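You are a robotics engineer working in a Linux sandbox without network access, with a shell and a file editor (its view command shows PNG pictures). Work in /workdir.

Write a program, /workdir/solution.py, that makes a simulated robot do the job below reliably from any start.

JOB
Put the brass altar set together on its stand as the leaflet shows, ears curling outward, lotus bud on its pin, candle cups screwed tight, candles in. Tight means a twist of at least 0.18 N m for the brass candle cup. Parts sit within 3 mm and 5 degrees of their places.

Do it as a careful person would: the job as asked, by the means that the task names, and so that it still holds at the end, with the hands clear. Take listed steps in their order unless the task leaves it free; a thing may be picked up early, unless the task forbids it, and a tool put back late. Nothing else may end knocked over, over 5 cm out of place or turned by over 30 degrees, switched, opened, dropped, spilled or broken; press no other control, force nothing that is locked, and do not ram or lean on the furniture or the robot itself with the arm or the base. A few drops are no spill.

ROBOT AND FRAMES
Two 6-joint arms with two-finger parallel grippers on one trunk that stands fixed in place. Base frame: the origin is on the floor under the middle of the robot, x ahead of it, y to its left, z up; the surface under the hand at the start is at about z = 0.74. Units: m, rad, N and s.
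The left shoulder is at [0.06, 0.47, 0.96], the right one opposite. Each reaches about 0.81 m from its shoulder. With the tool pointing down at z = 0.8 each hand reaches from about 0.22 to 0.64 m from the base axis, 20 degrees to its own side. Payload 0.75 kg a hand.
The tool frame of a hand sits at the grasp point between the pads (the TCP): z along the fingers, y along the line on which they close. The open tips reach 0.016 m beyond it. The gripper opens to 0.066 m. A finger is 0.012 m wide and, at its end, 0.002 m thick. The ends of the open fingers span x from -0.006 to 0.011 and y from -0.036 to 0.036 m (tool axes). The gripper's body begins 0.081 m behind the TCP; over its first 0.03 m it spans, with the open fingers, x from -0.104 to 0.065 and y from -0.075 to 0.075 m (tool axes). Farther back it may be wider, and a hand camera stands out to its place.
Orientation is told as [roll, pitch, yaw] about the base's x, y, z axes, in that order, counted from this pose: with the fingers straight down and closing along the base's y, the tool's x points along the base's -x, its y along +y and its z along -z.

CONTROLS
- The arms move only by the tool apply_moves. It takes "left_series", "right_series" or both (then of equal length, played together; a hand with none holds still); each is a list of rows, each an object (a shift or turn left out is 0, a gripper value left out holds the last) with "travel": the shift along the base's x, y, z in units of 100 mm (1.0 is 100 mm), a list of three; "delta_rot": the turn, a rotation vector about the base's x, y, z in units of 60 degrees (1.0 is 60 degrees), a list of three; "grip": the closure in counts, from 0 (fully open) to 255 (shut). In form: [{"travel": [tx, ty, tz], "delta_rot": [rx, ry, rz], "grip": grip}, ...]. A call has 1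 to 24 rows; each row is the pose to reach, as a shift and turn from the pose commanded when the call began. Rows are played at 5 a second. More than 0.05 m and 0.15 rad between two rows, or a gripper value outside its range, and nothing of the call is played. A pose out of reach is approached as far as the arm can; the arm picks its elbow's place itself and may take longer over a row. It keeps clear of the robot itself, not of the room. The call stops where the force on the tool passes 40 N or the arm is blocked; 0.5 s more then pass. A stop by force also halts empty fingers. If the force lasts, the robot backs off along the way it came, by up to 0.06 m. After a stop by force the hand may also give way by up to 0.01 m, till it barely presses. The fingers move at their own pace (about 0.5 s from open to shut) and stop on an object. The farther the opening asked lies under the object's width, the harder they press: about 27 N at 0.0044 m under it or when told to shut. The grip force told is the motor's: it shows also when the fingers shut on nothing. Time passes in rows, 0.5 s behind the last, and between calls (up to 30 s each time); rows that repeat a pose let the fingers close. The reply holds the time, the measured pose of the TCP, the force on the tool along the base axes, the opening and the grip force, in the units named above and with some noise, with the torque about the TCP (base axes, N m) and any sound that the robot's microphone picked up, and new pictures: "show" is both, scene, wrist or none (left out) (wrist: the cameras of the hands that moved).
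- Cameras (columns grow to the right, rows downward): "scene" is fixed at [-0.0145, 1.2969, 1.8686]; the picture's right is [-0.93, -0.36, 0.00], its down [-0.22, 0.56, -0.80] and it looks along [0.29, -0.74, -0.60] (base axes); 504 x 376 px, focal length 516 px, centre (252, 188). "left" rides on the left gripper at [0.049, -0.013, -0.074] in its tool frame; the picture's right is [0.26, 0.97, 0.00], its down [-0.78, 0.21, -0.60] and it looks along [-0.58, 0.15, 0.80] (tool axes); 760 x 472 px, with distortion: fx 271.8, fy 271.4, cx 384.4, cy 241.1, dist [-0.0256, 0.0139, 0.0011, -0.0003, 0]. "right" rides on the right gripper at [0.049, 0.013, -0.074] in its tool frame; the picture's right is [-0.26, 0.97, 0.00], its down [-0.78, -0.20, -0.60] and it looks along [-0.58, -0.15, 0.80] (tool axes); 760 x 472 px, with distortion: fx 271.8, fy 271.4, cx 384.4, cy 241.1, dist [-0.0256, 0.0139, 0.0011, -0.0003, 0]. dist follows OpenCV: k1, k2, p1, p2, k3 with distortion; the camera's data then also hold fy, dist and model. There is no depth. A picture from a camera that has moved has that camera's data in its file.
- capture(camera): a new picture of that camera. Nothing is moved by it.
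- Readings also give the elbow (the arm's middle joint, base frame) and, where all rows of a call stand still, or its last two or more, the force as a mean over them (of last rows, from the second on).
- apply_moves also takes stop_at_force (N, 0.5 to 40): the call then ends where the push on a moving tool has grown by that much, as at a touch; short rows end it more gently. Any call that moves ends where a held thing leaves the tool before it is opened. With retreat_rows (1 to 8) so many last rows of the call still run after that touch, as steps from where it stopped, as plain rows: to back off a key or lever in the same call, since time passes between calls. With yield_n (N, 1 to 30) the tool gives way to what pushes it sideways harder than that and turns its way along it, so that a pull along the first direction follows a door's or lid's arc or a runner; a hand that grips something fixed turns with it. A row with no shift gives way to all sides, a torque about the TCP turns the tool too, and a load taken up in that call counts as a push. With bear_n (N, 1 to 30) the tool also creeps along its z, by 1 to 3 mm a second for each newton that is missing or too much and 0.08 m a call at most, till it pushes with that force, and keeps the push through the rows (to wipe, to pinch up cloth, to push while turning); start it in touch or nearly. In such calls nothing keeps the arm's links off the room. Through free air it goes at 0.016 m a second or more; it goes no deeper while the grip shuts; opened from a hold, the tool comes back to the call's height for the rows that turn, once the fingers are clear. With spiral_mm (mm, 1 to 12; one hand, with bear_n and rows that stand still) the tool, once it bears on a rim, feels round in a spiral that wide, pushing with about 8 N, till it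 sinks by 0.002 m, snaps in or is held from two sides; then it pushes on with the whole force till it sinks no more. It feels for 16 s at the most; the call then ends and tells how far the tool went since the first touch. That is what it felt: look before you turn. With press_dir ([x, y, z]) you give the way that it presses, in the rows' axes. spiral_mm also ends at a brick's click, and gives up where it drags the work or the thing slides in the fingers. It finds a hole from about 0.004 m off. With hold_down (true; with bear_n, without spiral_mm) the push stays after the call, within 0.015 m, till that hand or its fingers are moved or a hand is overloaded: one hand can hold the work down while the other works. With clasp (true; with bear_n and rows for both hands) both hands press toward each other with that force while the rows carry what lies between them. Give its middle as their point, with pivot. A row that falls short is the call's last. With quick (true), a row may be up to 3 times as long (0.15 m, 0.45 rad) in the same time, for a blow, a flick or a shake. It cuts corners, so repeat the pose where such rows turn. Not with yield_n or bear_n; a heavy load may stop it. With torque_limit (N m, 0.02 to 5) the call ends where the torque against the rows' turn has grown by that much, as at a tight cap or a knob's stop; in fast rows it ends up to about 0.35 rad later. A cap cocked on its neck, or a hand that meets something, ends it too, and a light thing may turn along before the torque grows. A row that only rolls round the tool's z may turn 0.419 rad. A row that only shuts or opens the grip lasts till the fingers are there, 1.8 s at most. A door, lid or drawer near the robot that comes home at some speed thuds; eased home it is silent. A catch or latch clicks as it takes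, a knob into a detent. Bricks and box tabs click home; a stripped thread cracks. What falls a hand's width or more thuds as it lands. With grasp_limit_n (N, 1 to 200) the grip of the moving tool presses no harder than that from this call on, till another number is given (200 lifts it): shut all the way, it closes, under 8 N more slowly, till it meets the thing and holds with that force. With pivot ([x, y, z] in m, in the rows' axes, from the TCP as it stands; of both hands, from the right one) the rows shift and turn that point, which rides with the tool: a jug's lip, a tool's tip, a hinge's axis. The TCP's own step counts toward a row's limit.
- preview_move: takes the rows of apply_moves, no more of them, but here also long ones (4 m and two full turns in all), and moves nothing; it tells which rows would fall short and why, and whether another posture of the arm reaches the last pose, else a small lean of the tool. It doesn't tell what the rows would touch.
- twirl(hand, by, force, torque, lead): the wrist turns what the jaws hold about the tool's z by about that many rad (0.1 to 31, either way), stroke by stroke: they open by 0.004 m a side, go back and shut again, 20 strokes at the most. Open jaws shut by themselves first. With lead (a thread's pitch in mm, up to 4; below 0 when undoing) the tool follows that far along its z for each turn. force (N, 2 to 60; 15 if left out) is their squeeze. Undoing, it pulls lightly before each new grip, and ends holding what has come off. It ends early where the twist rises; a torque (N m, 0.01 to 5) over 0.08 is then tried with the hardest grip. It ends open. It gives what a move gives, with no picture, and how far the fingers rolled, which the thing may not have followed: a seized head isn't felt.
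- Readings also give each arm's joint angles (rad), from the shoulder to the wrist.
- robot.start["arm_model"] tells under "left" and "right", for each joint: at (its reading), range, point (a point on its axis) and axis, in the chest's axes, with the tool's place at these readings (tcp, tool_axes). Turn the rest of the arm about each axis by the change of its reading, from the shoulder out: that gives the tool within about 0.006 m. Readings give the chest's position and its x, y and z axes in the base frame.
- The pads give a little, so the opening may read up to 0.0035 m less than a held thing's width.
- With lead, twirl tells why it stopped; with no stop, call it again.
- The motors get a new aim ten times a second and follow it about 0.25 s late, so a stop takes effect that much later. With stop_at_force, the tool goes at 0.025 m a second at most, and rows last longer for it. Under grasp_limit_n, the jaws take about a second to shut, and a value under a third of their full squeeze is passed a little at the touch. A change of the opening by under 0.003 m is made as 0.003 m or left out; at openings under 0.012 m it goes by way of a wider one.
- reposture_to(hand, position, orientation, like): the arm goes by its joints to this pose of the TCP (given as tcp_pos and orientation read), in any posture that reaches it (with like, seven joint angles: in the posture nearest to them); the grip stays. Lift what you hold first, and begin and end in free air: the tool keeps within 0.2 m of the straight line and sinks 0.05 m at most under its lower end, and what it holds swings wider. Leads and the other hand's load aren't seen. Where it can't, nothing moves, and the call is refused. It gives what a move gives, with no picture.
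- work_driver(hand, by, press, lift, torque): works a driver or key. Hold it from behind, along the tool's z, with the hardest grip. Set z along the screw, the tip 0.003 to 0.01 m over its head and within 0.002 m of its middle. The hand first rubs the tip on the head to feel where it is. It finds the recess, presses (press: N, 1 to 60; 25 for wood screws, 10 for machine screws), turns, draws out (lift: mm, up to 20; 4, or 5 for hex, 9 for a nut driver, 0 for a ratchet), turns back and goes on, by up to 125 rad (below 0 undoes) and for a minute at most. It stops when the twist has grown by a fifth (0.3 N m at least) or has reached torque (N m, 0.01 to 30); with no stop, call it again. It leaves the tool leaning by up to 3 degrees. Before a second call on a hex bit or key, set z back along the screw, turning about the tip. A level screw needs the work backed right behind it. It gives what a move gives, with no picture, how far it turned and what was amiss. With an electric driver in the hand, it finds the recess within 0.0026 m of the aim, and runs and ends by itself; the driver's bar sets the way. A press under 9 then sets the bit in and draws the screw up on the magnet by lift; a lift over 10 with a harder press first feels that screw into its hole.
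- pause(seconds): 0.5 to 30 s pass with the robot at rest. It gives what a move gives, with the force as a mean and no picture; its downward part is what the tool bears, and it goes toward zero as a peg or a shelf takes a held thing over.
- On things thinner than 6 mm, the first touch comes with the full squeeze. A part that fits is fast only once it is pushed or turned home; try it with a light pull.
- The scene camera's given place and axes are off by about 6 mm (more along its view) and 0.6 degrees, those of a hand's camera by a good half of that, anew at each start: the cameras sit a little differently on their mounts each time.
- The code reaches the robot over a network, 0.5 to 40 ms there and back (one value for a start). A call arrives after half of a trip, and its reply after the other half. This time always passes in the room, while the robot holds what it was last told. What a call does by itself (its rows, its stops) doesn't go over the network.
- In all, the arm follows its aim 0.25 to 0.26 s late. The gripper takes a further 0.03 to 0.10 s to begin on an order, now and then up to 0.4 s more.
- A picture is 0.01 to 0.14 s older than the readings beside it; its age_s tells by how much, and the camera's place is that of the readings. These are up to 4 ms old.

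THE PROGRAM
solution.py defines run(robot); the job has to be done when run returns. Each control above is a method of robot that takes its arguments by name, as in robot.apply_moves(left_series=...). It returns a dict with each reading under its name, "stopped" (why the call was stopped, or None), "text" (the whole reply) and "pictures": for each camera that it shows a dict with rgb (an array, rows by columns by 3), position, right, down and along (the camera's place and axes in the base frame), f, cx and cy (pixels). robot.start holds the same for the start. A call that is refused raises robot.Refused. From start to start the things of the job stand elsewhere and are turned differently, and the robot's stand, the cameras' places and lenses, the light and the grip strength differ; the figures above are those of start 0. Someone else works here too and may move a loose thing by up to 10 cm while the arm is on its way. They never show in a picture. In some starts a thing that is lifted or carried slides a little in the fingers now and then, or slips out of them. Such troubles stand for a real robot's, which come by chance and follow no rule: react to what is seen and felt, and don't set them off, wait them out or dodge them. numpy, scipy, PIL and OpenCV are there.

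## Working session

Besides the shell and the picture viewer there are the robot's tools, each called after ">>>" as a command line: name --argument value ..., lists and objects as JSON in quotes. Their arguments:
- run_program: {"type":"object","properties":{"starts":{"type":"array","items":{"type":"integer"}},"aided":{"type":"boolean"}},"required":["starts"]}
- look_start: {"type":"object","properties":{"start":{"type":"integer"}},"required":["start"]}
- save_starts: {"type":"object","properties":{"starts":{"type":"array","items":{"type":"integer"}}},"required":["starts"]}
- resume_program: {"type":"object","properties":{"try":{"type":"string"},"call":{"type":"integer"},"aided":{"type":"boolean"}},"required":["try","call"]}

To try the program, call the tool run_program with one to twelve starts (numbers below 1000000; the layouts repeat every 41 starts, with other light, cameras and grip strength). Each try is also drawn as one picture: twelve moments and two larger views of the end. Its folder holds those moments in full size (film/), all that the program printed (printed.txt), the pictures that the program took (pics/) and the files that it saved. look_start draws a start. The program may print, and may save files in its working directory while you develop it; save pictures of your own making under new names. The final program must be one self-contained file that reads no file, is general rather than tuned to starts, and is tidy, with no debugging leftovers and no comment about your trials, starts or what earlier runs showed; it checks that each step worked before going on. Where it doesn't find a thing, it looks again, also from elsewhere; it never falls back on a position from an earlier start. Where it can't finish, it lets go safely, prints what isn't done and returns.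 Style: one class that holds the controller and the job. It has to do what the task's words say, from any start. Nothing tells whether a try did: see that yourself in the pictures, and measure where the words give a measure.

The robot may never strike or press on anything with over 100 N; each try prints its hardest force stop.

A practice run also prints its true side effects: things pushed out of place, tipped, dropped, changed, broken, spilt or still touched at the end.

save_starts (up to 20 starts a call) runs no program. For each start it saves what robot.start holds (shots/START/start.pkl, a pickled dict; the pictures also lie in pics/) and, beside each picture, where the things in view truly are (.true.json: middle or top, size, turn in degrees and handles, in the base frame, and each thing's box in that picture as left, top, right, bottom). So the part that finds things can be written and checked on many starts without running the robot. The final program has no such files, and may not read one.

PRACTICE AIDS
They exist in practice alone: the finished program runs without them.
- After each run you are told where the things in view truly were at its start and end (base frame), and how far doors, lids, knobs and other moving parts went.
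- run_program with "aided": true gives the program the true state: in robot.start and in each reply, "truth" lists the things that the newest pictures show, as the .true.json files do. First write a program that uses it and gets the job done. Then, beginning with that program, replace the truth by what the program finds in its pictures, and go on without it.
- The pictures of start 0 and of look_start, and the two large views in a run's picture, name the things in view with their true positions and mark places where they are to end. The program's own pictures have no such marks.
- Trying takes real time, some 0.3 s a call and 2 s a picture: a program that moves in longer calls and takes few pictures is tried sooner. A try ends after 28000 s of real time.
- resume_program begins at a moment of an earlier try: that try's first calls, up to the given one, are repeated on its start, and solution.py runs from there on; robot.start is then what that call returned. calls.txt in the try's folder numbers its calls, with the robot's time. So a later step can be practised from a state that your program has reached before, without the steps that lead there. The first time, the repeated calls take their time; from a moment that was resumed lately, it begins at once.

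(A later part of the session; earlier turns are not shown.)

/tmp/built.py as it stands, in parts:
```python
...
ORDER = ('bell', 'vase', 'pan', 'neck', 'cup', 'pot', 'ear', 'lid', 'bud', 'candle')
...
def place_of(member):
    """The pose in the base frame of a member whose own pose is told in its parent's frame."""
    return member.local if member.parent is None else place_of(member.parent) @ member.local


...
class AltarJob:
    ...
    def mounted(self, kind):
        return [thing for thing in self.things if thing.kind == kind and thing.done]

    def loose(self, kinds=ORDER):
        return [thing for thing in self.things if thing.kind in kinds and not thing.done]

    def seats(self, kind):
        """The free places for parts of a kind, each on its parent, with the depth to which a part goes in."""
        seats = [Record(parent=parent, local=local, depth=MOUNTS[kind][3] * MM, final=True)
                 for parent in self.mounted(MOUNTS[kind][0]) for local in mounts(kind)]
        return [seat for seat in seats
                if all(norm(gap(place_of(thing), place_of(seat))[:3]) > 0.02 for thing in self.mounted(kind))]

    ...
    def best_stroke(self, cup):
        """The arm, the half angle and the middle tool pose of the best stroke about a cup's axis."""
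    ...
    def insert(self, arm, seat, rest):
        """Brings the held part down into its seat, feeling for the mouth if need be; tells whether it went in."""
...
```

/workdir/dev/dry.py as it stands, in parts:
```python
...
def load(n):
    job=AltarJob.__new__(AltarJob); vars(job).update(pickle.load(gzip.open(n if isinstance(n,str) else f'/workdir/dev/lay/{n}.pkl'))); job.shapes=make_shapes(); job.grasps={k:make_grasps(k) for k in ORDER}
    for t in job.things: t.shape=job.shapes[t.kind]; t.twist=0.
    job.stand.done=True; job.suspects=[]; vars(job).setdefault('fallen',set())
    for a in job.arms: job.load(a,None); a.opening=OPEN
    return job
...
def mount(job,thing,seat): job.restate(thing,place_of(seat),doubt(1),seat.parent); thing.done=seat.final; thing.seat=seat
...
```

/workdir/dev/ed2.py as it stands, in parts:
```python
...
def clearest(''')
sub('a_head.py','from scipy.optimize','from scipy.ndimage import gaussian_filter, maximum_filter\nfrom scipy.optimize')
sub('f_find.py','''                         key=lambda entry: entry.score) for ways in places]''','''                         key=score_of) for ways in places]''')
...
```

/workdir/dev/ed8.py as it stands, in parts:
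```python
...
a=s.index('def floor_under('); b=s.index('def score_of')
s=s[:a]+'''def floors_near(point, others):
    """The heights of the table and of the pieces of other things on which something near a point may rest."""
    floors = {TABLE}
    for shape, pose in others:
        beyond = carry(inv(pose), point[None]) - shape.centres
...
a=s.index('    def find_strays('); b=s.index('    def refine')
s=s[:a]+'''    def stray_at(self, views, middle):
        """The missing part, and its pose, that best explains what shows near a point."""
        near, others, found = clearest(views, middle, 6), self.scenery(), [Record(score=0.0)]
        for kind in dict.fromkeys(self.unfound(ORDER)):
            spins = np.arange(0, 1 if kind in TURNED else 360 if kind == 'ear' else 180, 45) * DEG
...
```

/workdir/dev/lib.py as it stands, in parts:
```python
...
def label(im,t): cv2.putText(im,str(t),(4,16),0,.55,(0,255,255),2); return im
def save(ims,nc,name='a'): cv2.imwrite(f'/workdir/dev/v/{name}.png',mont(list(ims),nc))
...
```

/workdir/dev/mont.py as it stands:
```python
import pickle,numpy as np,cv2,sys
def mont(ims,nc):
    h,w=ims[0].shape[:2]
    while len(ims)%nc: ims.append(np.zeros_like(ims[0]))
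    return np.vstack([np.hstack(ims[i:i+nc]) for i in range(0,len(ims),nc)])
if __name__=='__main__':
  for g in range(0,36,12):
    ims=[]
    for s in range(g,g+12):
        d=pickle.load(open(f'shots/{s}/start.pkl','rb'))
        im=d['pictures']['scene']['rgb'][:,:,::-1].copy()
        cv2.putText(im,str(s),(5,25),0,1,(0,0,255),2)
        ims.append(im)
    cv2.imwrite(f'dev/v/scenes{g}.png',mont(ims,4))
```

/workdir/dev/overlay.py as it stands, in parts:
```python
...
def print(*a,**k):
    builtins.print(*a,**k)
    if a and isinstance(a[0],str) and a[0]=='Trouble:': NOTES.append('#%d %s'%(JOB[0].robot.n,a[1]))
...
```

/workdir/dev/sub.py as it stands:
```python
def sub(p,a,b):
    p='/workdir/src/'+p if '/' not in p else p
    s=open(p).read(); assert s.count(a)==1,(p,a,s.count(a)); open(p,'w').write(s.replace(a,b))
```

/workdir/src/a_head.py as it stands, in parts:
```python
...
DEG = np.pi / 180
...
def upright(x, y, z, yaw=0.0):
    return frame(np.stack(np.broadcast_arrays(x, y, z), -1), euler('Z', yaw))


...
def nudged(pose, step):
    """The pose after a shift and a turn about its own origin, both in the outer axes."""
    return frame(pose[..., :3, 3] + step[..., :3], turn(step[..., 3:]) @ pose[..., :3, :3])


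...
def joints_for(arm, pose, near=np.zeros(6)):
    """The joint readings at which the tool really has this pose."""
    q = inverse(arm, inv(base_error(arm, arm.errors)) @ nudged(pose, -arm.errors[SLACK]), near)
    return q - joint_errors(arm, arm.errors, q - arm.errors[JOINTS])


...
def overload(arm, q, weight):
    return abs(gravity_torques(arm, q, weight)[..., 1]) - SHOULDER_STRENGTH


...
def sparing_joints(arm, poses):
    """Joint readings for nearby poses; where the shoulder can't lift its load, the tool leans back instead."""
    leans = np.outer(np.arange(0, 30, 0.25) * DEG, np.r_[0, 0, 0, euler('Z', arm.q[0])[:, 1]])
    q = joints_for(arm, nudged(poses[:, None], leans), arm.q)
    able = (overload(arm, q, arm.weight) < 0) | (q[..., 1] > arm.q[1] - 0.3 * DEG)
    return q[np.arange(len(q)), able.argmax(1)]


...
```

View /workdir/runs/044_start80/film.png

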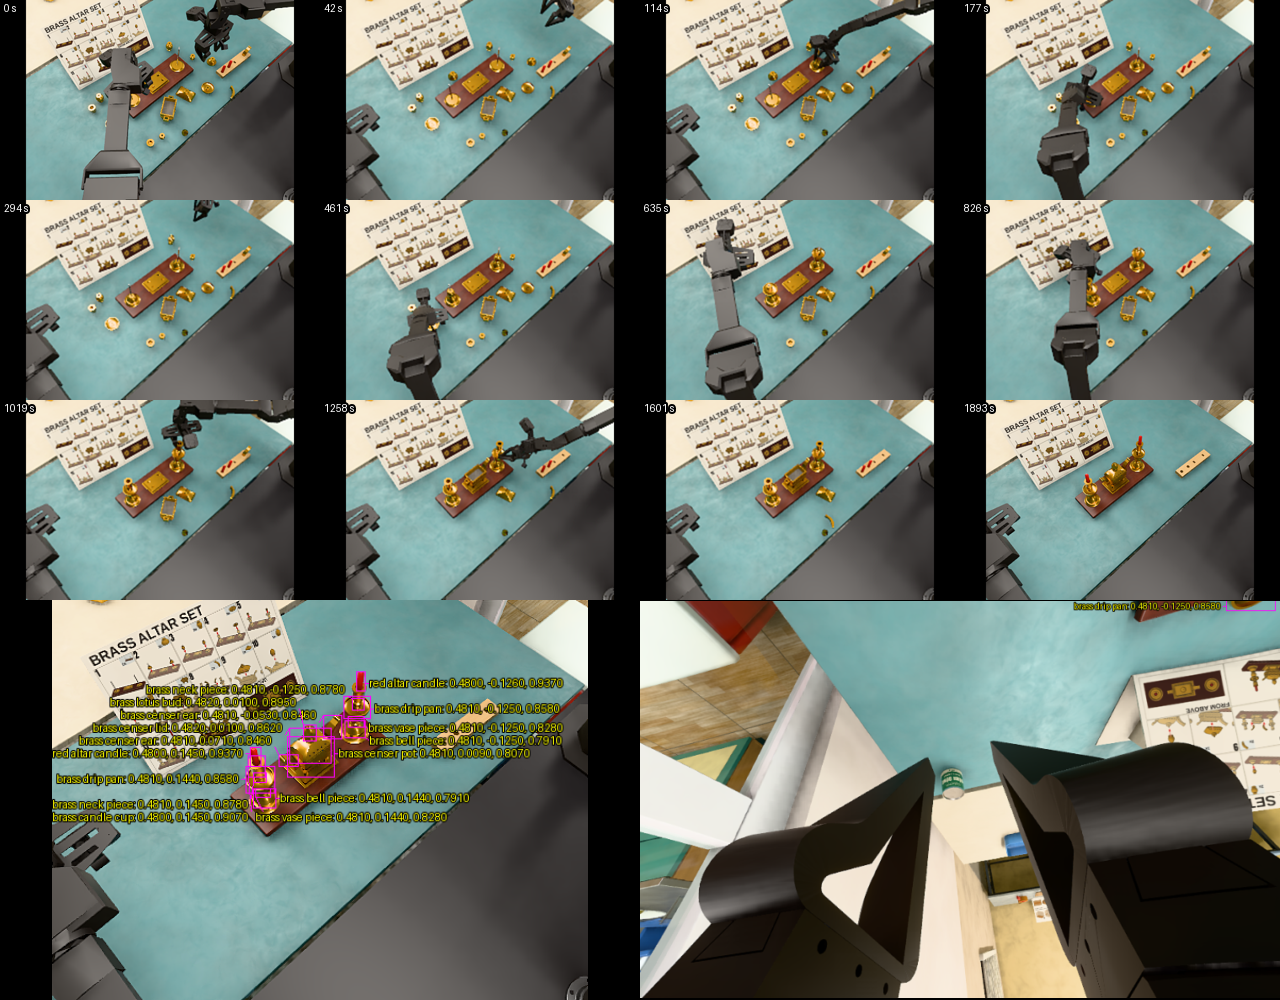

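>>> run_program --starts '[45,49,51,54,63,77,81,82,97,114]'

```text
start 45: the program ran to its end; ended at 1523 s after 1290 calls; force stops 0; side effects: none; picture: runs/045_start45/film.png
truly, at the start (base frame, m): brass bell piece middle [0.584, 0.396, 0.755], turned 36.0 degrees; brass vase piece middle [0.683, -0.231, 0.763], turned 120.0 degrees; brass drip pan middle [0.69, 0.439, 0.747], turned 176.0 degrees; brass neck piece middle [0.512, 0.348, 0.752], turned 43.0 degrees; red altar candle middle [0.394, -0.122, 0.775], turned -70.0 degrees; brass censer ear middle [0.38, -0.023, 0.748], turned -112.0 degrees; brass bell piece middle [0.447, -0.39, 0.755], turned -70.0 degrees; brass vase piece middle [0.651, 0.332, 0.763], turned 96.0 degrees; brass drip pan middle [0.664, -0.351, 0.747], turned 48.0 degrees; brass neck piece middle [0.593, -0.136, 0.752], turned -30.0 degrees; red altar candle middle [0.409, -0.163, 0.775], turned -70.0 degrees; brass censer ear middle [0.451, -0.275, 0.774], turned -70.0 degrees; brass censer pot middle [0.429, 0.328, 0.777], turned -109.0 degrees; brass censer lid middle [0.371, 0.086, 0.765], turned 71.0 degrees; brass lotus bud middle [0.455, 0.004, 0.758], turned -31.0 degrees; brass candle cup middle [0.332, 0.348, 0.757], turned 152.0 degrees
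truly, at the end (base frame, m): brass bell piece middle [0.587, 0.246, 0.791], turned 39.0 degrees; brass vase piece middle [0.582, -0.023, 0.828], turned -176.0 degrees; brass drip pan middle [0.587, 0.246, 0.858], turned 158.0 degrees; brass neck piece middle [0.587, 0.246, 0.878], turned 146.0 degrees; red altar candle middle [0.587, 0.246, 0.937], turned -32.0 degrees; brass censer ear middle [0.586, 0.173, 0.846], turned 89.0 degrees; brass bell piece middle [0.582, -0.023, 0.791], turned 24.0 degrees; brass vase piece middle [0.587, 0.246, 0.828], turned 110.0 degrees; brass drip pan middle [0.582, -0.023, 0.858], turned 156.0 degrees; brass neck piece middle [0.582, -0.023, 0.878], turned 29.0 degrees; red altar candle middle [0.582, -0.024, 0.937], turned -49.0 degrees; brass censer ear middle [0.584, 0.049, 0.846], turned -91.0 degrees; brass censer pot middle [0.585, 0.111, 0.807], turned -91.0 degrees; brass censer lid middle [0.584, 0.11, 0.862], turned 89.0 degrees; brass lotus bud middle [0.583, 0.11, 0.895], turned -11.0 degrees; brass candle cup middle [0.587, 0.247, 0.907], turned -151.0 degrees
Trouble: row 9 steps farther than a row can; nothing moved
Trouble: row 9 steps farther than a row can; nothing moved
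Trouble: row 9 steps farther than a row can; nothing moved
The altar set stands complete.

start 49: the program ran to its end; ended at 1438 s after 1155 calls; force stops 0; side effects: none; picture: runs/045_start49/film.png
truly, at the start (base frame, m): brass bell piece middle [0.692, 0.314, 0.755], turned 93.0 degrees; brass vase piece middle [0.695, -0.089, 0.763], turned -61.0 degrees; brass drip pan middle [0.511, 0.397, 0.747], turned 90.0 degrees; brass neck piece middle [0.597, 0.311, 0.752], turned -87.0 degrees; red altar candle middle [0.415, -0.168, 0.775], turned -90.0 degrees; brass censer ear middle [0.359, -0.103, 0.748], turned 46.0 degrees; brass bell piece middle [0.347, -0.343, 0.755], turned 29.0 degrees; brass vase piece middle [0.479, 0.327, 0.763], turned 23.0 degrees; brass drip pan middle [0.494, -0.352, 0.747], turned -24.0 degrees; brass neck piece middle [0.47, -0.154, 0.752], turned 17.0 degrees; red altar candle middle [0.415, -0.212, 0.775], turned -90.0 degrees; brass censer ear middle [0.415, -0.331, 0.774], turned -90.0 degrees; brass censer pot middle [0.415, 0.153, 0.777], turned 110.0 degrees; brass censer lid middle [0.448, -0.051, 0.765], turned 62.0 degrees; brass lotus bud middle [0.659, -0.206, 0.758], turned -72.0 degrees; brass candle cup middle [0.671, 0.432, 0.757], turned 164.0 degrees
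truly, at the end (base frame, m): brass bell piece middle [0.581, 0.195, 0.791], turned 124.0 degrees; brass vase piece middle [0.581, -0.075, 0.828], turned -110.0 degrees; brass drip pan middle [0.581, 0.195, 0.858], turned 29.0 degrees; brass neck piece middle [0.581, 0.195, 0.878], turned -102.0 degrees; red altar candle middle [0.581, 0.195, 0.937], turned -22.0 degrees; brass censer ear middle [0.581, 0.121, 0.846], turned 90.0 degrees; brass bell piece middle [0.581, -0.075, 0.791], turned 14.0 degrees; brass vase piece middle [0.581, 0.195, 0.828], turned -23.0 degrees; brass drip pan middle [0.581, -0.074, 0.858], turned -76.0 degrees; brass neck piece middle [0.581, -0.075, 0.878], turned -67.0 degrees; red altar candle middle [0.58, -0.075, 0.937], turned -118.0 degrees; brass censer ear middle [0.58, -0.002, 0.846], turned -90.0 degrees; brass censer pot middle [0.58, 0.059, 0.807], turned 90.0 degrees; brass censer lid middle [0.581, 0.059, 0.862], turned 90.0 degrees; brass lotus bud middle [0.581, 0.059, 0.895], turned -94.0 degrees; brass candle cup middle [0.581, 0.195, 0.907], turned 109.0 degrees
The altar set stands complete.

start 51: the program ran to its end; ended at 1789 s after 1423 calls; force stops 0; side effects: none; picture: runs/045_start51/film.png
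truly, at the start (base frame, m): brass bell piece middle [0.341, 0.001, 0.755], turned 173.0 degrees; brass vase piece middle [0.556, -0.301, 0.763], turned -124.0 degrees; brass drip pan middle [0.576, 0.274, 0.747], turned -13.0 degrees; brass neck piece middle [0.574, 0.353, 0.752], turned -62.0 degrees; red altar candle middle [0.409, -0.268, 0.775], turned -90.0 degrees; brass censer ear middle [0.313, -0.269, 0.748], turned 95.0 degrees; brass bell piece middle [0.716, -0.402, 0.755], turned 63.0 degrees; brass vase piece middle [0.363, 0.214, 0.763], turned -42.0 degrees; brass neck piece middle [0.404, -0.111, 0.752], turned 147.0 degrees; red altar candle middle [0.409, -0.312, 0.775], turned -90.0 degrees; brass censer ear middle [0.408, -0.432, 0.774], turned -90.0 degrees; brass censer pot middle [0.464, 0.165, 0.777], turned 86.0 degrees; brass censer lid middle [0.44, -0.04, 0.765], turned 165.0 degrees; brass lotus bud middle [0.684, -0.173, 0.758], turned 76.0 degrees; brass candle cup middle [0.586, 0.428, 0.757], turned 66.0 degrees; brass candle cup middle [0.47, 0.05, 0.757], turned 137.0 degrees
truly, at the end (base frame, m): brass vase piece middle [0.58, -0.175, 0.828], turned -139.0 degrees; brass drip pan middle [0.581, 0.094, 0.858], turned 1.0 degrees; brass neck piece middle [0.58, 0.095, 0.878], turned -122.0 degrees; red altar candle middle [0.58, -0.175, 0.937], turned -52.0 degrees; brass censer ear middle [0.581, 0.022, 0.846], turned 90.0 degrees; brass bell piece middle [0.58, -0.175, 0.791], turned 3.0 degrees; brass drip pan middle [0.58, -0.175, 0.858], turned -169.0 degrees; brass neck piece middle [0.58, -0.175, 0.878], turned 104.0 degrees; red altar candle middle [0.58, 0.095, 0.937], turned -10.0 degrees; brass censer ear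 middle [0.581, -0.101, 0.846], turned -90.0 degrees; brass censer pot middle [0.581, -0.039, 0.807], turned 90.0 degrees; brass censer lid middle [0.58, -0.038, 0.862], turned 90.0 degrees; brass lotus bud middle [0.58, -0.038, 0.895], turned 128.0 degrees; brass candle cup middle [0.58, 0.095, 0.907], turned 58.0 degrees; brass candle cup middle [0.58, -0.175, 0.907], turned 119.0 degrees; pine holder middle [0.408, -0.35, 0.75], turned -91.0 degrees
Trouble: the vase is not where it was
Trouble: the vase is not where it was
The altar set stands complete.

start 54: the program ran to its end; ended at 1469 s after 1169 calls; force stops 0; side effects: none; picture: runs/045_start54/film.png
truly, at the start (base frame, m): brass bell piece middle [0.39, 0.279, 0.755], turned 32.0 degrees; brass vase piece middle [0.446, -0.335, 0.763], turned -18.0 degrees; brass drip pan middle [0.566, 0.315, 0.747], turned -45.0 degrees; brass neck piece middle [0.382, 0.096, 0.752], turned 102.0 degrees; red altar candle middle [0.36, -0.242, 0.775], turned -87.0 degrees; brass censer ear middle [0.54, -0.333, 0.748], turned 55.0 degrees; brass bell piece middle [0.284, -0.138, 0.755], turned 43.0 degrees; brass vase piece middle [0.324, 0.154, 0.763], turned 97.0 degrees; brass drip pan middle [0.264, -0.512, 0.747], turned -16.0 degrees; brass neck piece middle [0.303, -0.382, 0.752], turned 133.0 degrees; red altar candle middle [0.362, -0.286, 0.775], turned -87.0 degrees; brass censer ear middle [0.369, -0.405, 0.774], turned -87.0 degrees; brass censer pot middle [0.235, 0.093, 0.777], turned -121.0 degrees; brass censer lid middle [0.363, -0.054, 0.765], turned 93.0 degrees; brass lotus bud middle [0.233, -0.269, 0.758], turned 78.0 degrees; brass candle cup middle [0.548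, 0.206, 0.757], turned -108.0 degrees
truly, at the end (base frame, m): brass bell piece middle [0.481, 0.094, 0.791], turned -53.0 degrees; brass vase piece middle [0.48, -0.175, 0.828], turned -26.0 degrees; brass drip pan middle [0.48, 0.095, 0.858], turned -55.0 degrees; brass neck piece middle [0.481, 0.094, 0.878], turned 42.0 degrees; red altar candle middle [0.48, -0.175, 0.937], turned -117.0 degrees; brass censer ear middle [0.48, 0.021, 0.846], turned 90.0 degrees; brass bell piece middle [0.48, -0.175, 0.791], turned 29.0 degrees; brass vase piece middle [0.481, 0.094, 0.828], turned 148.0 degrees; brass drip pan middle [0.48, -0.175, 0.858], turned -90.0 degrees; brass neck piece middle [0.48, -0.175, 0.878], turned 148.0 degrees; red altar candle middle [0.48, 0.095, 0.937], turned -118.0 degrees; brass censer ear middle [0.481, -0.102, 0.846], turned -90.0 degrees; brass censer pot middle [0.48, -0.04, 0.807], turned -90.0 degrees; brass censer lid middle [0.479, -0.039, 0.862], turned 90.0 degrees; brass lotus bud middle [0.479, -0.039, 0.895], turned -27.0 degrees; brass candle cup middle [0.48, 0.095, 0.907], turned -136.0 degrees
Trouble: the cup sits badly in the fingers
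Trouble: the ear has slipped
The altar set stands complete.

start 63: the program ran to its end; ended at 1645 s after 1295 calls; force stops 0; side effects: none; picture: runs/045_start63/film.png
truly, at the start (base frame, m): brass bell piece middle [0.577, 0.215, 0.755], turned 90.0 degrees; brass vase piece middle [0.694, -0.085, 0.763], turned -30.0 degrees; brass drip pan middle [0.666, 0.292, 0.747], turned -38.0 degrees; brass neck piece middle [0.382, 0.261, 0.752], turned 77.0 degrees; red altar candle middle [0.4, -0.247, 0.775], turned -93.0 degrees; brass censer ear middle [0.334, -0.177, 0.748], turned 152.0 degrees; brass bell piece middle [0.7, -0.345, 0.755], turned -151.0 degrees; brass vase piece middle [0.459, 0.296, 0.763], turned 142.0 degrees; brass neck piece middle [0.683, -0.18, 0.752], turned -22.0 degrees; red altar candle middle [0.397, -0.291, 0.775], turned -93.0 degrees; brass censer ear middle [0.391, -0.41, 0.774], turned -93.0 degrees; brass censer pot middle [0.429, 0.099, 0.777], turned -77.0 degrees; brass censer lid middle [0.463, -0.093, 0.765], turned -93.0 degrees; brass lotus bud middle [0.347, 0.075, 0.758], turned -147.0 degrees; brass candle cup middle [0.396, 0.203, 0.757], turned -110.0 degrees; brass candle cup middle [0.397, -0.008, 0.757], turned 146.0 degrees
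truly, at the end (base frame, m): brass bell piece middle [0.581, 0.095, 0.791], turned 102.0 degrees; brass vase piece middle [0.58, -0.175, 0.828], turned -86.0 degrees; brass drip pan middle [0.58, 0.094, 0.858], turned -38.0 degrees; brass neck piece middle [0.581, 0.095, 0.878], turned 46.0 degrees; red altar candle middle [0.581, 0.095, 0.937], turned 15.0 degrees; brass censer ear middle [0.58, 0.022, 0.846], turned 90.0 degrees; brass bell piece middle [0.581, -0.175, 0.791], turned -132.0 degrees; brass vase piece middle [0.58, 0.094, 0.828], turned 67.0 degrees; brass drip pan middle [0.58, -0.175, 0.858], turned -27.0 degrees; brass neck piece middle [0.58, -0.175, 0.878], turned -90.0 degrees; red altar candle middle [0.58, -0.175, 0.937], turned -155.0 degrees; brass censer ear middle [0.581, -0.102, 0.846], turned -90.0 degrees; brass censer pot middle [0.581, -0.04, 0.807], turned -90.0 degrees; brass censer lid middle [0.58, -0.04, 0.862], turned -90.0 degrees; brass lotus bud middle [0.58, -0.039, 0.895], turned -139.0 degrees; brass candle cup middle [0.58, 0.095, 0.907], turned -150.0 degrees
Trouble: the vase has slipped
The altar set stands complete.

start 77: the program ran to its end; ended at 1423 s after 1198 calls; force stops 0; side effects: none; picture: runs/045_start77/film.png
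truly, at the start (base frame, m): brass bell piece middle [0.42, 0.356, 0.755], turned -51.0 degrees; brass vase piece middle [0.613, -0.245, 0.763], turned -159.0 degrees; brass drip pan middle [0.692, 0.24, 0.747], turned 170.0 degrees; brass neck piece middle [0.361, 0.096, 0.752], turned -135.0 degrees; red altar candle middle [0.401, -0.203, 0.775], turned -82.0 degrees; brass censer ear middle [0.496, -0.255, 0.748], turned 100.0 degrees; brass bell piece middle [0.465, -0.109, 0.755], turned -75.0 degrees; brass vase piece middle [0.446, 0.127, 0.763], turned -111.0 degrees; brass drip pan middle [0.553, -0.355, 0.747], turned 111.0 degrees; brass neck piece middle [0.491, -0.186, 0.752], turned 42.0 degrees; red altar candle middle [0.407, -0.246, 0.775], turned -82.0 degrees; brass censer ear middle [0.425, -0.364, 0.774], turned -82.0 degrees; brass censer pot middle [0.546, 0.329, 0.777], turned 142.0 degrees; brass censer lid middle [0.471, -0.008, 0.765], turned -89.0 degrees; brass lotus bud middle [0.66, -0.185, 0.758], turned 103.0 degrees; brass candle cup middle [0.663, 0.311, 0.757], turned 162.0 degrees
truly, at the end (base frame, m): brass bell piece middle [0.581, 0.194, 0.791], turned 0.0 degrees; brass vase piece middle [0.581, -0.075, 0.828], turned -167.0 degrees; brass drip pan middle [0.581, 0.195, 0.858], turned 155.0 degrees; brass neck piece middle [0.581, 0.194, 0.878], turned -88.0 degrees; red altar candle middle [0.581, 0.195, 0.937], turned -103.0 degrees; brass censer ear middle [0.581, 0.122, 0.846], turned 90.0 degrees; brass bell piece middle [0.581, -0.075, 0.791], turned -19.0 degrees; brass vase piece middle [0.581, 0.194, 0.828], turned -85.0 degrees; brass drip pan middle [0.581, -0.075, 0.858], turned 74.0 degrees; brass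 neck piece middle [0.581, -0.075, 0.878], turned -14.0 degrees; red altar candle middle [0.58, -0.075, 0.937], turned -115.0 degrees; brass censer ear middle [0.581, -0.002, 0.846], turned -90.0 degrees; brass censer pot middle [0.581, 0.06, 0.807], turned 90.0 degrees; brass censer lid middle [0.58, 0.061, 0.862], turned -90.0 degrees; brass lotus bud middle [0.581, 0.062, 0.895], turned 78.0 degrees; brass candle cup middle [0.581, 0.195, 0.907], turned -176.0 degrees
The altar set stands complete.

start 81: the program ran to its end; ended at 1553 s after 1215 calls; force stops 0; side effects: none; picture: runs/045_start81/film.png
truly, at the start (base frame, m): brass bell piece middle [0.506, 0.137, 0.755], turned 7.0 degrees; brass vase piece middle [0.468, -0.368, 0.763], turned -49.0 degrees; brass drip pan middle [0.515, 0.265, 0.747], turned 170.0 degrees; brass neck piece middle [0.289, 0.133, 0.752], turned -90.0 degrees; red altar candle middle [0.315, -0.318, 0.775], turned -90.0 degrees; brass censer ear middle [0.394, -0.435, 0.748], turned -41.0 degrees; brass bell piece middle [0.625, -0.216, 0.755], turned -135.0 degrees; brass vase piece middle [0.442, 0.205, 0.763], turned 160.0 degrees; brass drip pan middle [0.327, -0.247, 0.747], turned 4.0 degrees; brass neck piece middle [0.527, -0.326, 0.752], turned -88.0 degrees; red altar candle middle [0.315, -0.362, 0.775], turned -90.0 degrees; brass censer ear middle [0.315, -0.481, 0.774], turned -90.0 degrees; brass censer pot middle [0.323, -0.134, 0.777], turned 158.0 degrees; brass censer lid middle [0.248, -0.245, 0.765], turned -95.0 degrees; brass lotus bud middle [0.254, -0.364, 0.758], turned -97.0 degrees; brass candle cup middle [0.252, 0.07, 0.757], turned -170.0 degrees
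truly, at the end (base frame, m): brass bell piece middle [0.481, 0.044, 0.791], turned 34.0 degrees; brass vase piece middle [0.481, -0.225, 0.828], turned -27.0 degrees; brass drip pan middle [0.481, 0.044, 0.858], turned 175.0 degrees; brass neck piece middle [0.481, 0.045, 0.878], turned -31.0 degrees; red altar candle middle [0.48, -0.225, 0.937], turned -139.0 degrees; brass censer ear middle [0.48, -0.028, 0.846], turned 90.0 degrees; brass bell piece middle [0.481, -0.225, 0.791], turned -124.0 degrees; brass vase piece middle [0.481, 0.044, 0.828], turned -172.0 degrees; brass drip pan middle [0.481, -0.225, 0.858], turned 5.0 degrees; brass neck piece middle [0.481, -0.225, 0.878], turned -86.0 degrees; red altar candle middle [0.48, 0.045, 0.937], turned -163.0 degrees; brass censer ear middle [0.48, -0.151, 0.846], turned -90.0 degrees; brass censer pot middle [0.48, -0.089, 0.807], turned -90.0 degrees; brass censer lid middle [0.479, -0.088, 0.862], turned 90.0 degrees; brass lotus bud middle [0.479, -0.088, 0.895], turned 150.0 degrees; brass candle cup middle [0.48, -0.225, 0.907], turned 99.0 degrees
Trouble: the bell has slipped
The altar set stands complete.

start 82: the program ran to its end; ended at 1514 s after 1233 calls; force stops 0; side effects: none; picture: runs/045_start82/film.png
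truly, at the start (base frame, m): brass bell piece middle [0.353, 0.228, 0.755], turned -74.0 degrees; brass vase piece middle [0.646, -0.092, 0.763], turned -54.0 degrees; brass drip pan middle [0.6, 0.219, 0.747], turned 90.0 degrees; brass neck piece middle [0.459, 0.185, 0.752], turned -142.0 degrees; red altar candle middle [0.401, -0.297, 0.775], turned -97.0 degrees; brass censer ear middle [0.498, -0.296, 0.748], turned -154.0 degrees; brass bell piece middle [0.587, -0.522, 0.755], turned 46.0 degrees; brass vase piece middle [0.348, 0.143, 0.763], turned 39.0 degrees; brass drip pan middle [0.556, -0.422, 0.747], turned 161.0 degrees; brass neck piece middle [0.628, -0.273, 0.752], turned 147.0 degrees; red altar candle middle [0.396, -0.341, 0.775], turned -97.0 degrees; brass censer ear middle [0.382, -0.46, 0.774], turned -97.0 degrees; brass censer pot middle [0.374, 0.052, 0.777], turned -167.0 degrees; brass censer lid middle [0.359, -0.05, 0.765], turned -147.0 degrees; brass lotus bud middle [0.402, -0.176, 0.758], turned 36.0 degrees; brass candle cup middle [0.401, 0.386, 0.757], turned 57.0 degrees
truly, at the end (base frame, m): brass bell piece middle [0.531, 0.094, 0.791], turned -148.0 degrees; brass vase piece middle [0.531, -0.175, 0.828], turned -62.0 degrees; brass drip pan middle [0.531, 0.095, 0.858], turned 118.0 degrees; brass neck piece middle [0.531, 0.095, 0.878], turned 180.0 degrees; brass bell piece middle [0.531, -0.175, 0.791], turned 146.0 degrees; brass vase piece middle [0.531, 0.095, 0.828], turned 9.0 degrees; brass drip pan middle [0.531, -0.175, 0.858], turned 161.0 degrees; brass neck piece middle [0.531, -0.175, 0.878], turned 155.0 degrees; red altar candle middle [0.53, -0.175, 0.937], turned -137.0 degrees; brass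 censer ear middle [0.531, -0.101, 0.846], turned -90.0 degrees; brass censer pot middle [0.531, -0.039, 0.807], turned -90.0 degrees; brass censer lid middle [0.531, -0.038, 0.862], turned -90.0 degrees; brass candle cup middle [0.53, -0.175, 0.907], turned -116.0 degrees; brass candle cup middle [0.53, 0.095, 0.907], turned 121.0 degrees; pine holder middle [0.396, -0.38, 0.75], turned -99.0 degrees
Trouble: the pan is not where it was
The altar set stands complete.

start 97: the program ran to its end; ended at 1486 s after 1172 calls; force stops 0; side effects: none; picture: runs/045_start97/film.png
truly, at the start (base frame, m): brass bell piece middle [0.593, 0.296, 0.755], turned 101.0 degrees; brass vase piece middle [0.252, -0.252, 0.763], turned 74.0 degrees; brass drip pan middle [0.429, 0.404, 0.747], turned 111.0 degrees; brass neck piece middle [0.365, 0.214, 0.752], turned 54.0 degrees; red altar candle middle [0.315, -0.168, 0.775], turned -90.0 degrees; brass censer ear middle [0.338, -0.055, 0.748], turned -33.0 degrees; brass bell piece middle [0.56, -0.312, 0.755], turned -30.0 degrees; brass vase piece middle [0.581, 0.11, 0.763], turned 177.0 degrees; brass drip pan middle [0.463, -0.373, 0.747], turned -31.0 degrees; brass neck piece middle [0.579, 0.015, 0.752], turned -10.0 degrees; red altar candle middle [0.315, -0.212, 0.775], turned -90.0 degrees; brass censer ear middle [0.315, -0.331, 0.774], turned -90.0 degrees; brass censer pot middle [0.361, 0.057, 0.777], turned -101.0 degrees; brass censer lid middle [0.243, 0.169, 0.765], turned 78.0 degrees; brass lotus bud middle [0.271, 0.064, 0.758], turned 176.0 degrees; brass candle cup middle [0.557, 0.454, 0.757], turned -19.0 degrees
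truly, at the end (base frame, m): brass bell piece middle [0.481, 0.195, 0.791], turned 147.0 degrees; brass vase piece middle [0.481, -0.075, 0.828], turned -12.0 degrees; brass drip pan middle [0.481, 0.194, 0.858], turned 98.0 degrees; brass neck piece middle [0.481, 0.195, 0.878], turned 84.0 degrees; red altar candle middle [0.48, 0.195, 0.937], turned -56.0 degrees; brass censer ear middle [0.481, 0.121, 0.846], turned 90.0 degrees; brass bell piece middle [0.48, -0.076, 0.791], turned -15.0 degrees; brass drip pan middle [0.481, -0.075, 0.858], turned -53.0 degrees; brass neck piece middle [0.481, -0.075, 0.878], turned -32.0 degrees; red altar candle middle [0.48, -0.075, 0.937], turned -142.0 degrees; brass censer ear middle [0.481, -0.002, 0.846], turned -90.0 degrees; brass censer pot middle [0.481, 0.06, 0.807], turned -90.0 degrees; brass censer lid middle [0.48, 0.06, 0.862], turned 90.0 degrees; brass lotus bud middle [0.48, 0.06, 0.895], turned -129.0 degrees; brass candle cup middle [0.48, 0.195, 0.907], turned -35.0 degrees; brass candle cup middle [0.48, -0.075, 0.907], turned -162.0 degrees
Trouble: the pan has slipped
The altar set stands complete.

start 114: the program ran to its end; ended at 1747 s after 1359 calls; force stops 0; side effects: none; picture: runs/045_start114/film.png
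truly, at the start (base frame, m): brass bell piece middle [0.465, 0.374, 0.755], turned -74.0 degrees; brass vase piece middle [0.23, -0.135, 0.763], turned 21.0 degrees; brass drip pan middle [0.541, 0.468, 0.747], turned -174.0 degrees; brass neck piece middle [0.307, 0.366, 0.752], turned -150.0 degrees; red altar candle middle [0.415, -0.117, 0.775], turned -108.0 degrees; brass censer ear middle [0.492, -0.237, 0.748], turned 86.0 degrees; brass bell piece middle [0.235, -0.251, 0.755], turned 68.0 degrees; brass vase piece middle [0.347, 0.466, 0.763], turned 94.0 degrees; brass drip pan middle [0.611, -0.22, 0.747], turned -7.0 degrees; brass neck piece middle [0.307, -0.135, 0.752], turned 173.0 degrees; red altar candle middle [0.402, -0.159, 0.775], turned -108.0 degrees; brass censer ear middle [0.366, -0.272, 0.774], turned -108.0 degrees; brass censer pot middle [0.315, 0.271, 0.777], turned -92.0 degrees; brass censer lid middle [0.305, 0.137, 0.765], turned 143.0 degrees; brass lotus bud middle [0.272, 0.057, 0.758], turned -113.0 degrees; brass candle cup middle [0.384, 0.408, 0.757], turned -90.0 degrees
truly, at the end (base frame, m): brass bell piece middle [0.481, 0.245, 0.791], turned -113.0 degrees; brass vase piece middle [0.481, -0.025, 0.828], turned 103.0 degrees; brass drip pan middle [0.481, 0.245, 0.858], turned 157.0 degrees; brass neck piece middle [0.481, 0.245, 0.878], turned -107.0 degrees; red altar candle middle [0.48, 0.245, 0.937], turned -84.0 degrees; brass censer ear middle [0.481, 0.172, 0.846], turned 90.0 degrees; brass bell piece middle [0.481, -0.025, 0.791], turned -41.0 degrees; brass vase piece middle [0.481, 0.244, 0.828], turned -171.0 degrees; brass drip pan middle [0.481, -0.025, 0.858], turned 31.0 degrees; brass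 neck piece middle [0.481, -0.025, 0.878], turned -155.0 degrees; red altar candle middle [0.48, -0.025, 0.937], turned -57.0 degrees; brass censer ear middle [0.481, 0.048, 0.846], turned -90.0 degrees; brass censer pot middle [0.481, 0.11, 0.807], turned -90.0 degrees; brass censer lid middle [0.482, 0.109, 0.862], turned 90.0 degrees; brass lotus bud middle [0.482, 0.109, 0.895], turned -103.0 degrees; brass candle cup middle [0.48, 0.245, 0.907], turned -121.0 degrees
Trouble: the vase has slipped
Trouble: the neck has slipped
Trouble: the neck is not where it was
Trouble: the ear is not where it was
The altar set stands complete.
```

```bash
cd /workdir && pkill -f "seq 1 1500"; sort -k3 -n /tmp/mem.log | head -1; tail -1 /tmp/mem.log; grep -n -i "refus" runs/045_start45/calls.txt | head; awk '{t=$2; if(NR>1 && t-p>6) print $0, "gap", t-p; p=t}' runs/045_start45/calls.txt; ls runs/045_start82/film; ls runs/045_start82/pics | sort -n | tail -8
```

```text
bash: line 213: setsid: command not found
bash: line 213: setsid: command not found
46 71.4 s reposture_to gap 27.4
593 634.9 s reposture_to gap 16
656 716.7 s reposture_to gap 16.3
721 799.0 s reposture_to gap 14.9
00_0s.png
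01_43s.png
02_102s.png
03_159s.png
04_245s.png
05_374s.png
06_521s.png
07_724s.png
08_898s.png
09_1107s.png
10_1292s.png
11_1514s.png
1270_right.json
1270_right.png
1272_right.json
1272_right.png
1286_right.json
1286_right.png
1292_right.json
1292_right.png
```

View /workdir/runs/045_start82/film.png

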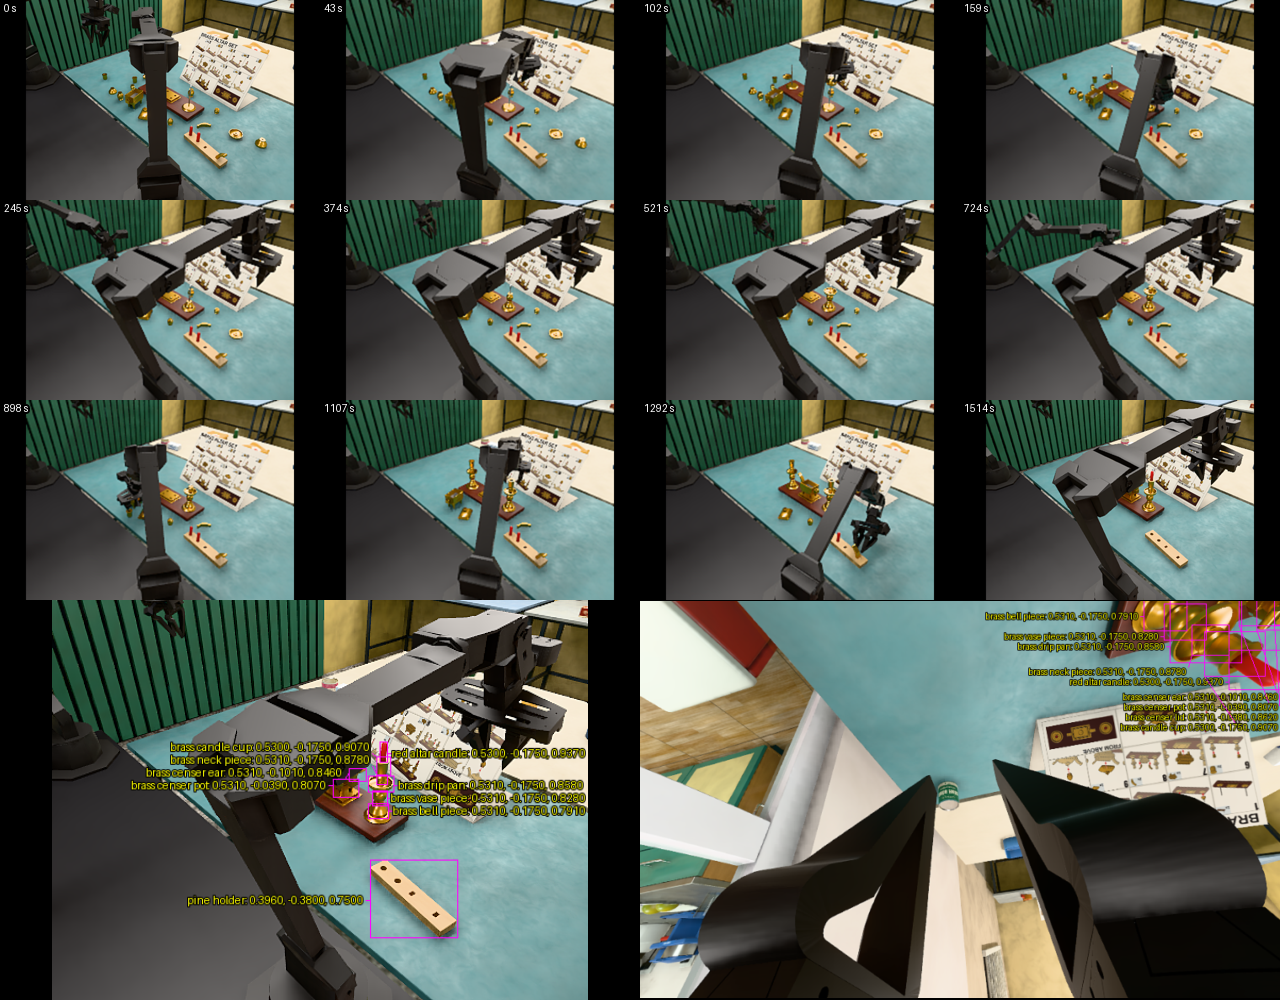

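```bash
cd /workdir/dev && python - <<'E'
from lib import *
F=sorted(glob.glob('/workdir/runs/045_start82/pics/*.png'),key=lambda f:int(os.path.basename(f).split('_')[0]))
save([label(cv2.imread(f)[::-1,::-1].copy(),os.path.basename(f)) for f in (F[-17],F[-9],F[-4],F[-1])],2)
E
sed -n '505,560p' ../runs/045_start45/calls.txt | tr '\n' ';'; echo; sed -n '593,625p' ../runs/045_start45/calls.txt | tr '\n' ';'
```

```text
505 528.7 s apply_moves;506 529.5 s apply_moves;507 530.3 s apply_moves;508 531.0 s apply_moves;509 531.8 s apply_moves;510 532.5 s apply_moves;511 533.3 s apply_moves;512 534.2 s apply_moves;513 535.0 s apply_moves;514 536.0 s apply_moves;515 537.2 s apply_moves;516 538.3 s apply_moves;517 539.7 s apply_moves;518 540.4 s apply_moves;519 542.0 s reposture_to;520 543.0 s reposture_to;521 544.0 s reposture_to;522 545.0 s reposture_to;523 545.9 s reposture_to;524 547.1 s reposture_to;525 548.2 s reposture_to;526 549.3 s reposture_to;527 550.5 s apply_moves;528 551.2 s apply_moves;529 552.0 s apply_moves;530 553.7 s apply_moves;531 554.4 s apply_moves;532 555.6 s apply_moves;533 556.4 s apply_moves;534 557.1 s apply_moves;535 558.1 s apply_moves;536 560.2 s apply_moves;537 561.4 s apply_moves;538 563.0 s apply_moves;539 564.5 s apply_moves;540 566.1 s apply_moves;541 567.2 s apply_moves;542 568.0 s apply_moves;543 568.8 s apply_moves;544 570.1 s reposture_to;545 571.1 s reposture_to;546 572.1 s reposture_to;547 573.2 s reposture_to;548 574.2 s reposture_to;549 575.3 s reposture_to;550 576.5 s reposture_to;551 577.6 s reposture_to;552 578.8 s apply_moves;553 579.5 s apply_moves;554 580.8 s reposture_to;555 581.6 s apply_moves;556 582.7 s reposture_to;557 583.5 s apply_moves;558 584.6 s reposture_to;559 585.3 s apply_moves;560 586.9 s reposture_to;
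593 634.9 s reposture_to;594 636.0 s reposture_to;595 637.2 s apply_moves;596 638.0 s apply_moves;597 638.8 s apply_moves;598 640.1 s apply_moves;599 640.9 s apply_moves;600 642.1 s apply_moves;601 642.9 s apply_moves;602 643.8 s apply_moves;603 645.8 s apply_moves;604 646.9 s apply_moves;605 648.7 s apply_moves;606 650.2 s apply_moves;607 651.8 s apply_moves;608 652.9 s apply_moves;609 653.6 s apply_moves;610 654.4 s apply_moves;611 656.0 s reposture_to;612 656.9 s reposture_to;613 658.0 s reposture_to;614 659.0 s reposture_to;615 660.1 s reposture_to;616 661.1 s reposture_to;617 662.2 s reposture_to;618 663.3 s reposture_to;619 664.1 s apply_moves;620 665.3 s reposture_to;621 666.1 s apply_moves;622 667.2 s reposture_to;623 668.0 s apply_moves;624 669.1 s reposture_to;625 669.8 s apply_moves;
```

View /workdir/dev/v/a.png

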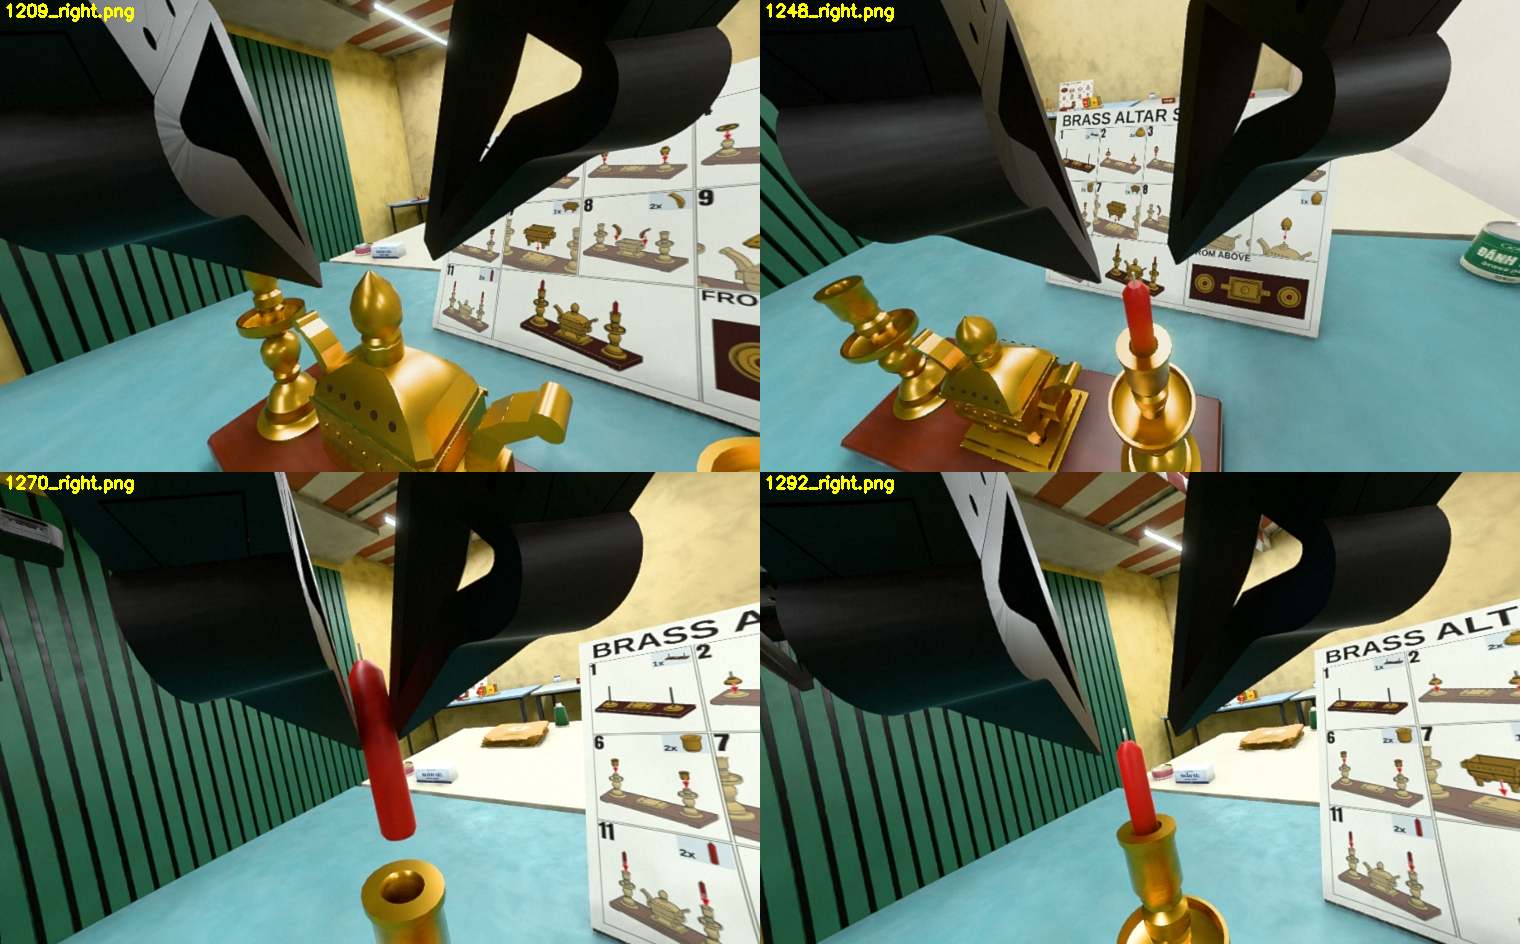

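```bash
cd /workdir/dev && cat > /tmp/t7.py <<'E'
import sys; sys.path.insert(0,'/workdir/dev')
from dry import *
for n in (4,8,0):
    job=load(n)
    for kind in ORDER[:5]:
        for t,s in zip(job.loose([kind]),job.seats(kind)): mount(job,t,s)
    for cup in job.mounted('cup'):
        st=job.best_stroke(cup); a=st.arm; P=upright(*place_of(cup)[:3,3],np.linspace(-st.half,st.half,int(2*st.half/.11)+2))@st.hold
        a.q=joints_for(a,P[0],joints_for(a,P[len(P)//2])); q=sparing_joints(a,P[1:]); d=abs(np.diff(q,axis=0)).max(1)
        print(n,a.side,'half %.0f'%np.degrees(st.half),'roll',np.degrees(q[::2,3]).round(),'largest joint step %.0f at row %d'%(np.degrees(d.max()),d.argmax()+2))
E
python /tmp/t7.py; cat > /tmp/p.py <<'E'
import sys; sys.path.insert(0,'/workdir/dev')
from sub import sub
sub('a_head.py','''    q = joints_for(arm, nudged(poses[:, None], leans), arm.q)
    able = (overload(arm, q, arm.weight) < 0) | (q[..., 1] > arm.q[1] - 0.3 * DEG)
    return q[np.arange(len(q)), able.argmax(1)]
''','''    path = [arm.q]
    for pose in poses:
        q = joints_for(arm, nudged(pose, leans), path[-1])
        able = (overload(arm, q, arm.weight) < 0) | (q[:, 1] > arm.q[1] - 0.3 * DEG)
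        path.append(q[able.argmax()])
    return np.array(path[1:])
''')
sub('a_head.py',"Joint readings for nearby poses; where","A joint path through nearby poses; where")
E
python /tmp/p.py; echo; python /tmp/t7.py
```

```text
4 right half 42 roll [ -51.  -45.  -26.   12. -143. -135. -134.] largest joint step 171 at row 9
4 left half 60 roll [-11. -10.  -7.  -5.  -2.   1.   3.   6.   8.   9.] largest joint step 7 at row 10
8 right half 42 roll [-30. -24. -14.  -1.  13.  23.  29.] largest joint step 11 at row 7
8 left half 60 roll [-11. -10.  -8.  -5.  -3.  -0.   3.   5.   7.   9.] largest joint step 7 at row 11
0 right half 80 roll [-12. -11. -10.  -8.  -6.  -3.  -0.   3.   6.   8.  10.  11.  12.] largest joint step 7 at row 14
0 left half 60 roll [-16. -13. -10.  -5.   1.   7.  13.  18.  21.  24.] largest joint step 8 at row 10

4 right half 42 roll [-51. -45. -26.  12.  37.  45.  46.] largest joint step 24 at row 7
4 left half 60 roll [-11. -10.  -7.  -5.  -2.   1.   3.   6.   8.   9.] largest joint step 7 at row 10
8 right half 42 roll [-30. -24. -14.  -1.  13.  23.  29.] largest joint step 11 at row 7
8 left half 60 roll [-11. -10.  -8.  -5.  -3.  -0.   3.   5.   7.   9.] largest joint step 7 at row 11
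0 right half 80 roll [-12. -11. -10.  -8.  -6.  -3.  -0.   3.   6.   8.  10.  11.  12.] largest joint step 7 at row 14
0 left half 60 roll [-16. -13. -10.  -5.   1.   7.  13.  18.  21.  24.] largest joint step 8 at row 10
```

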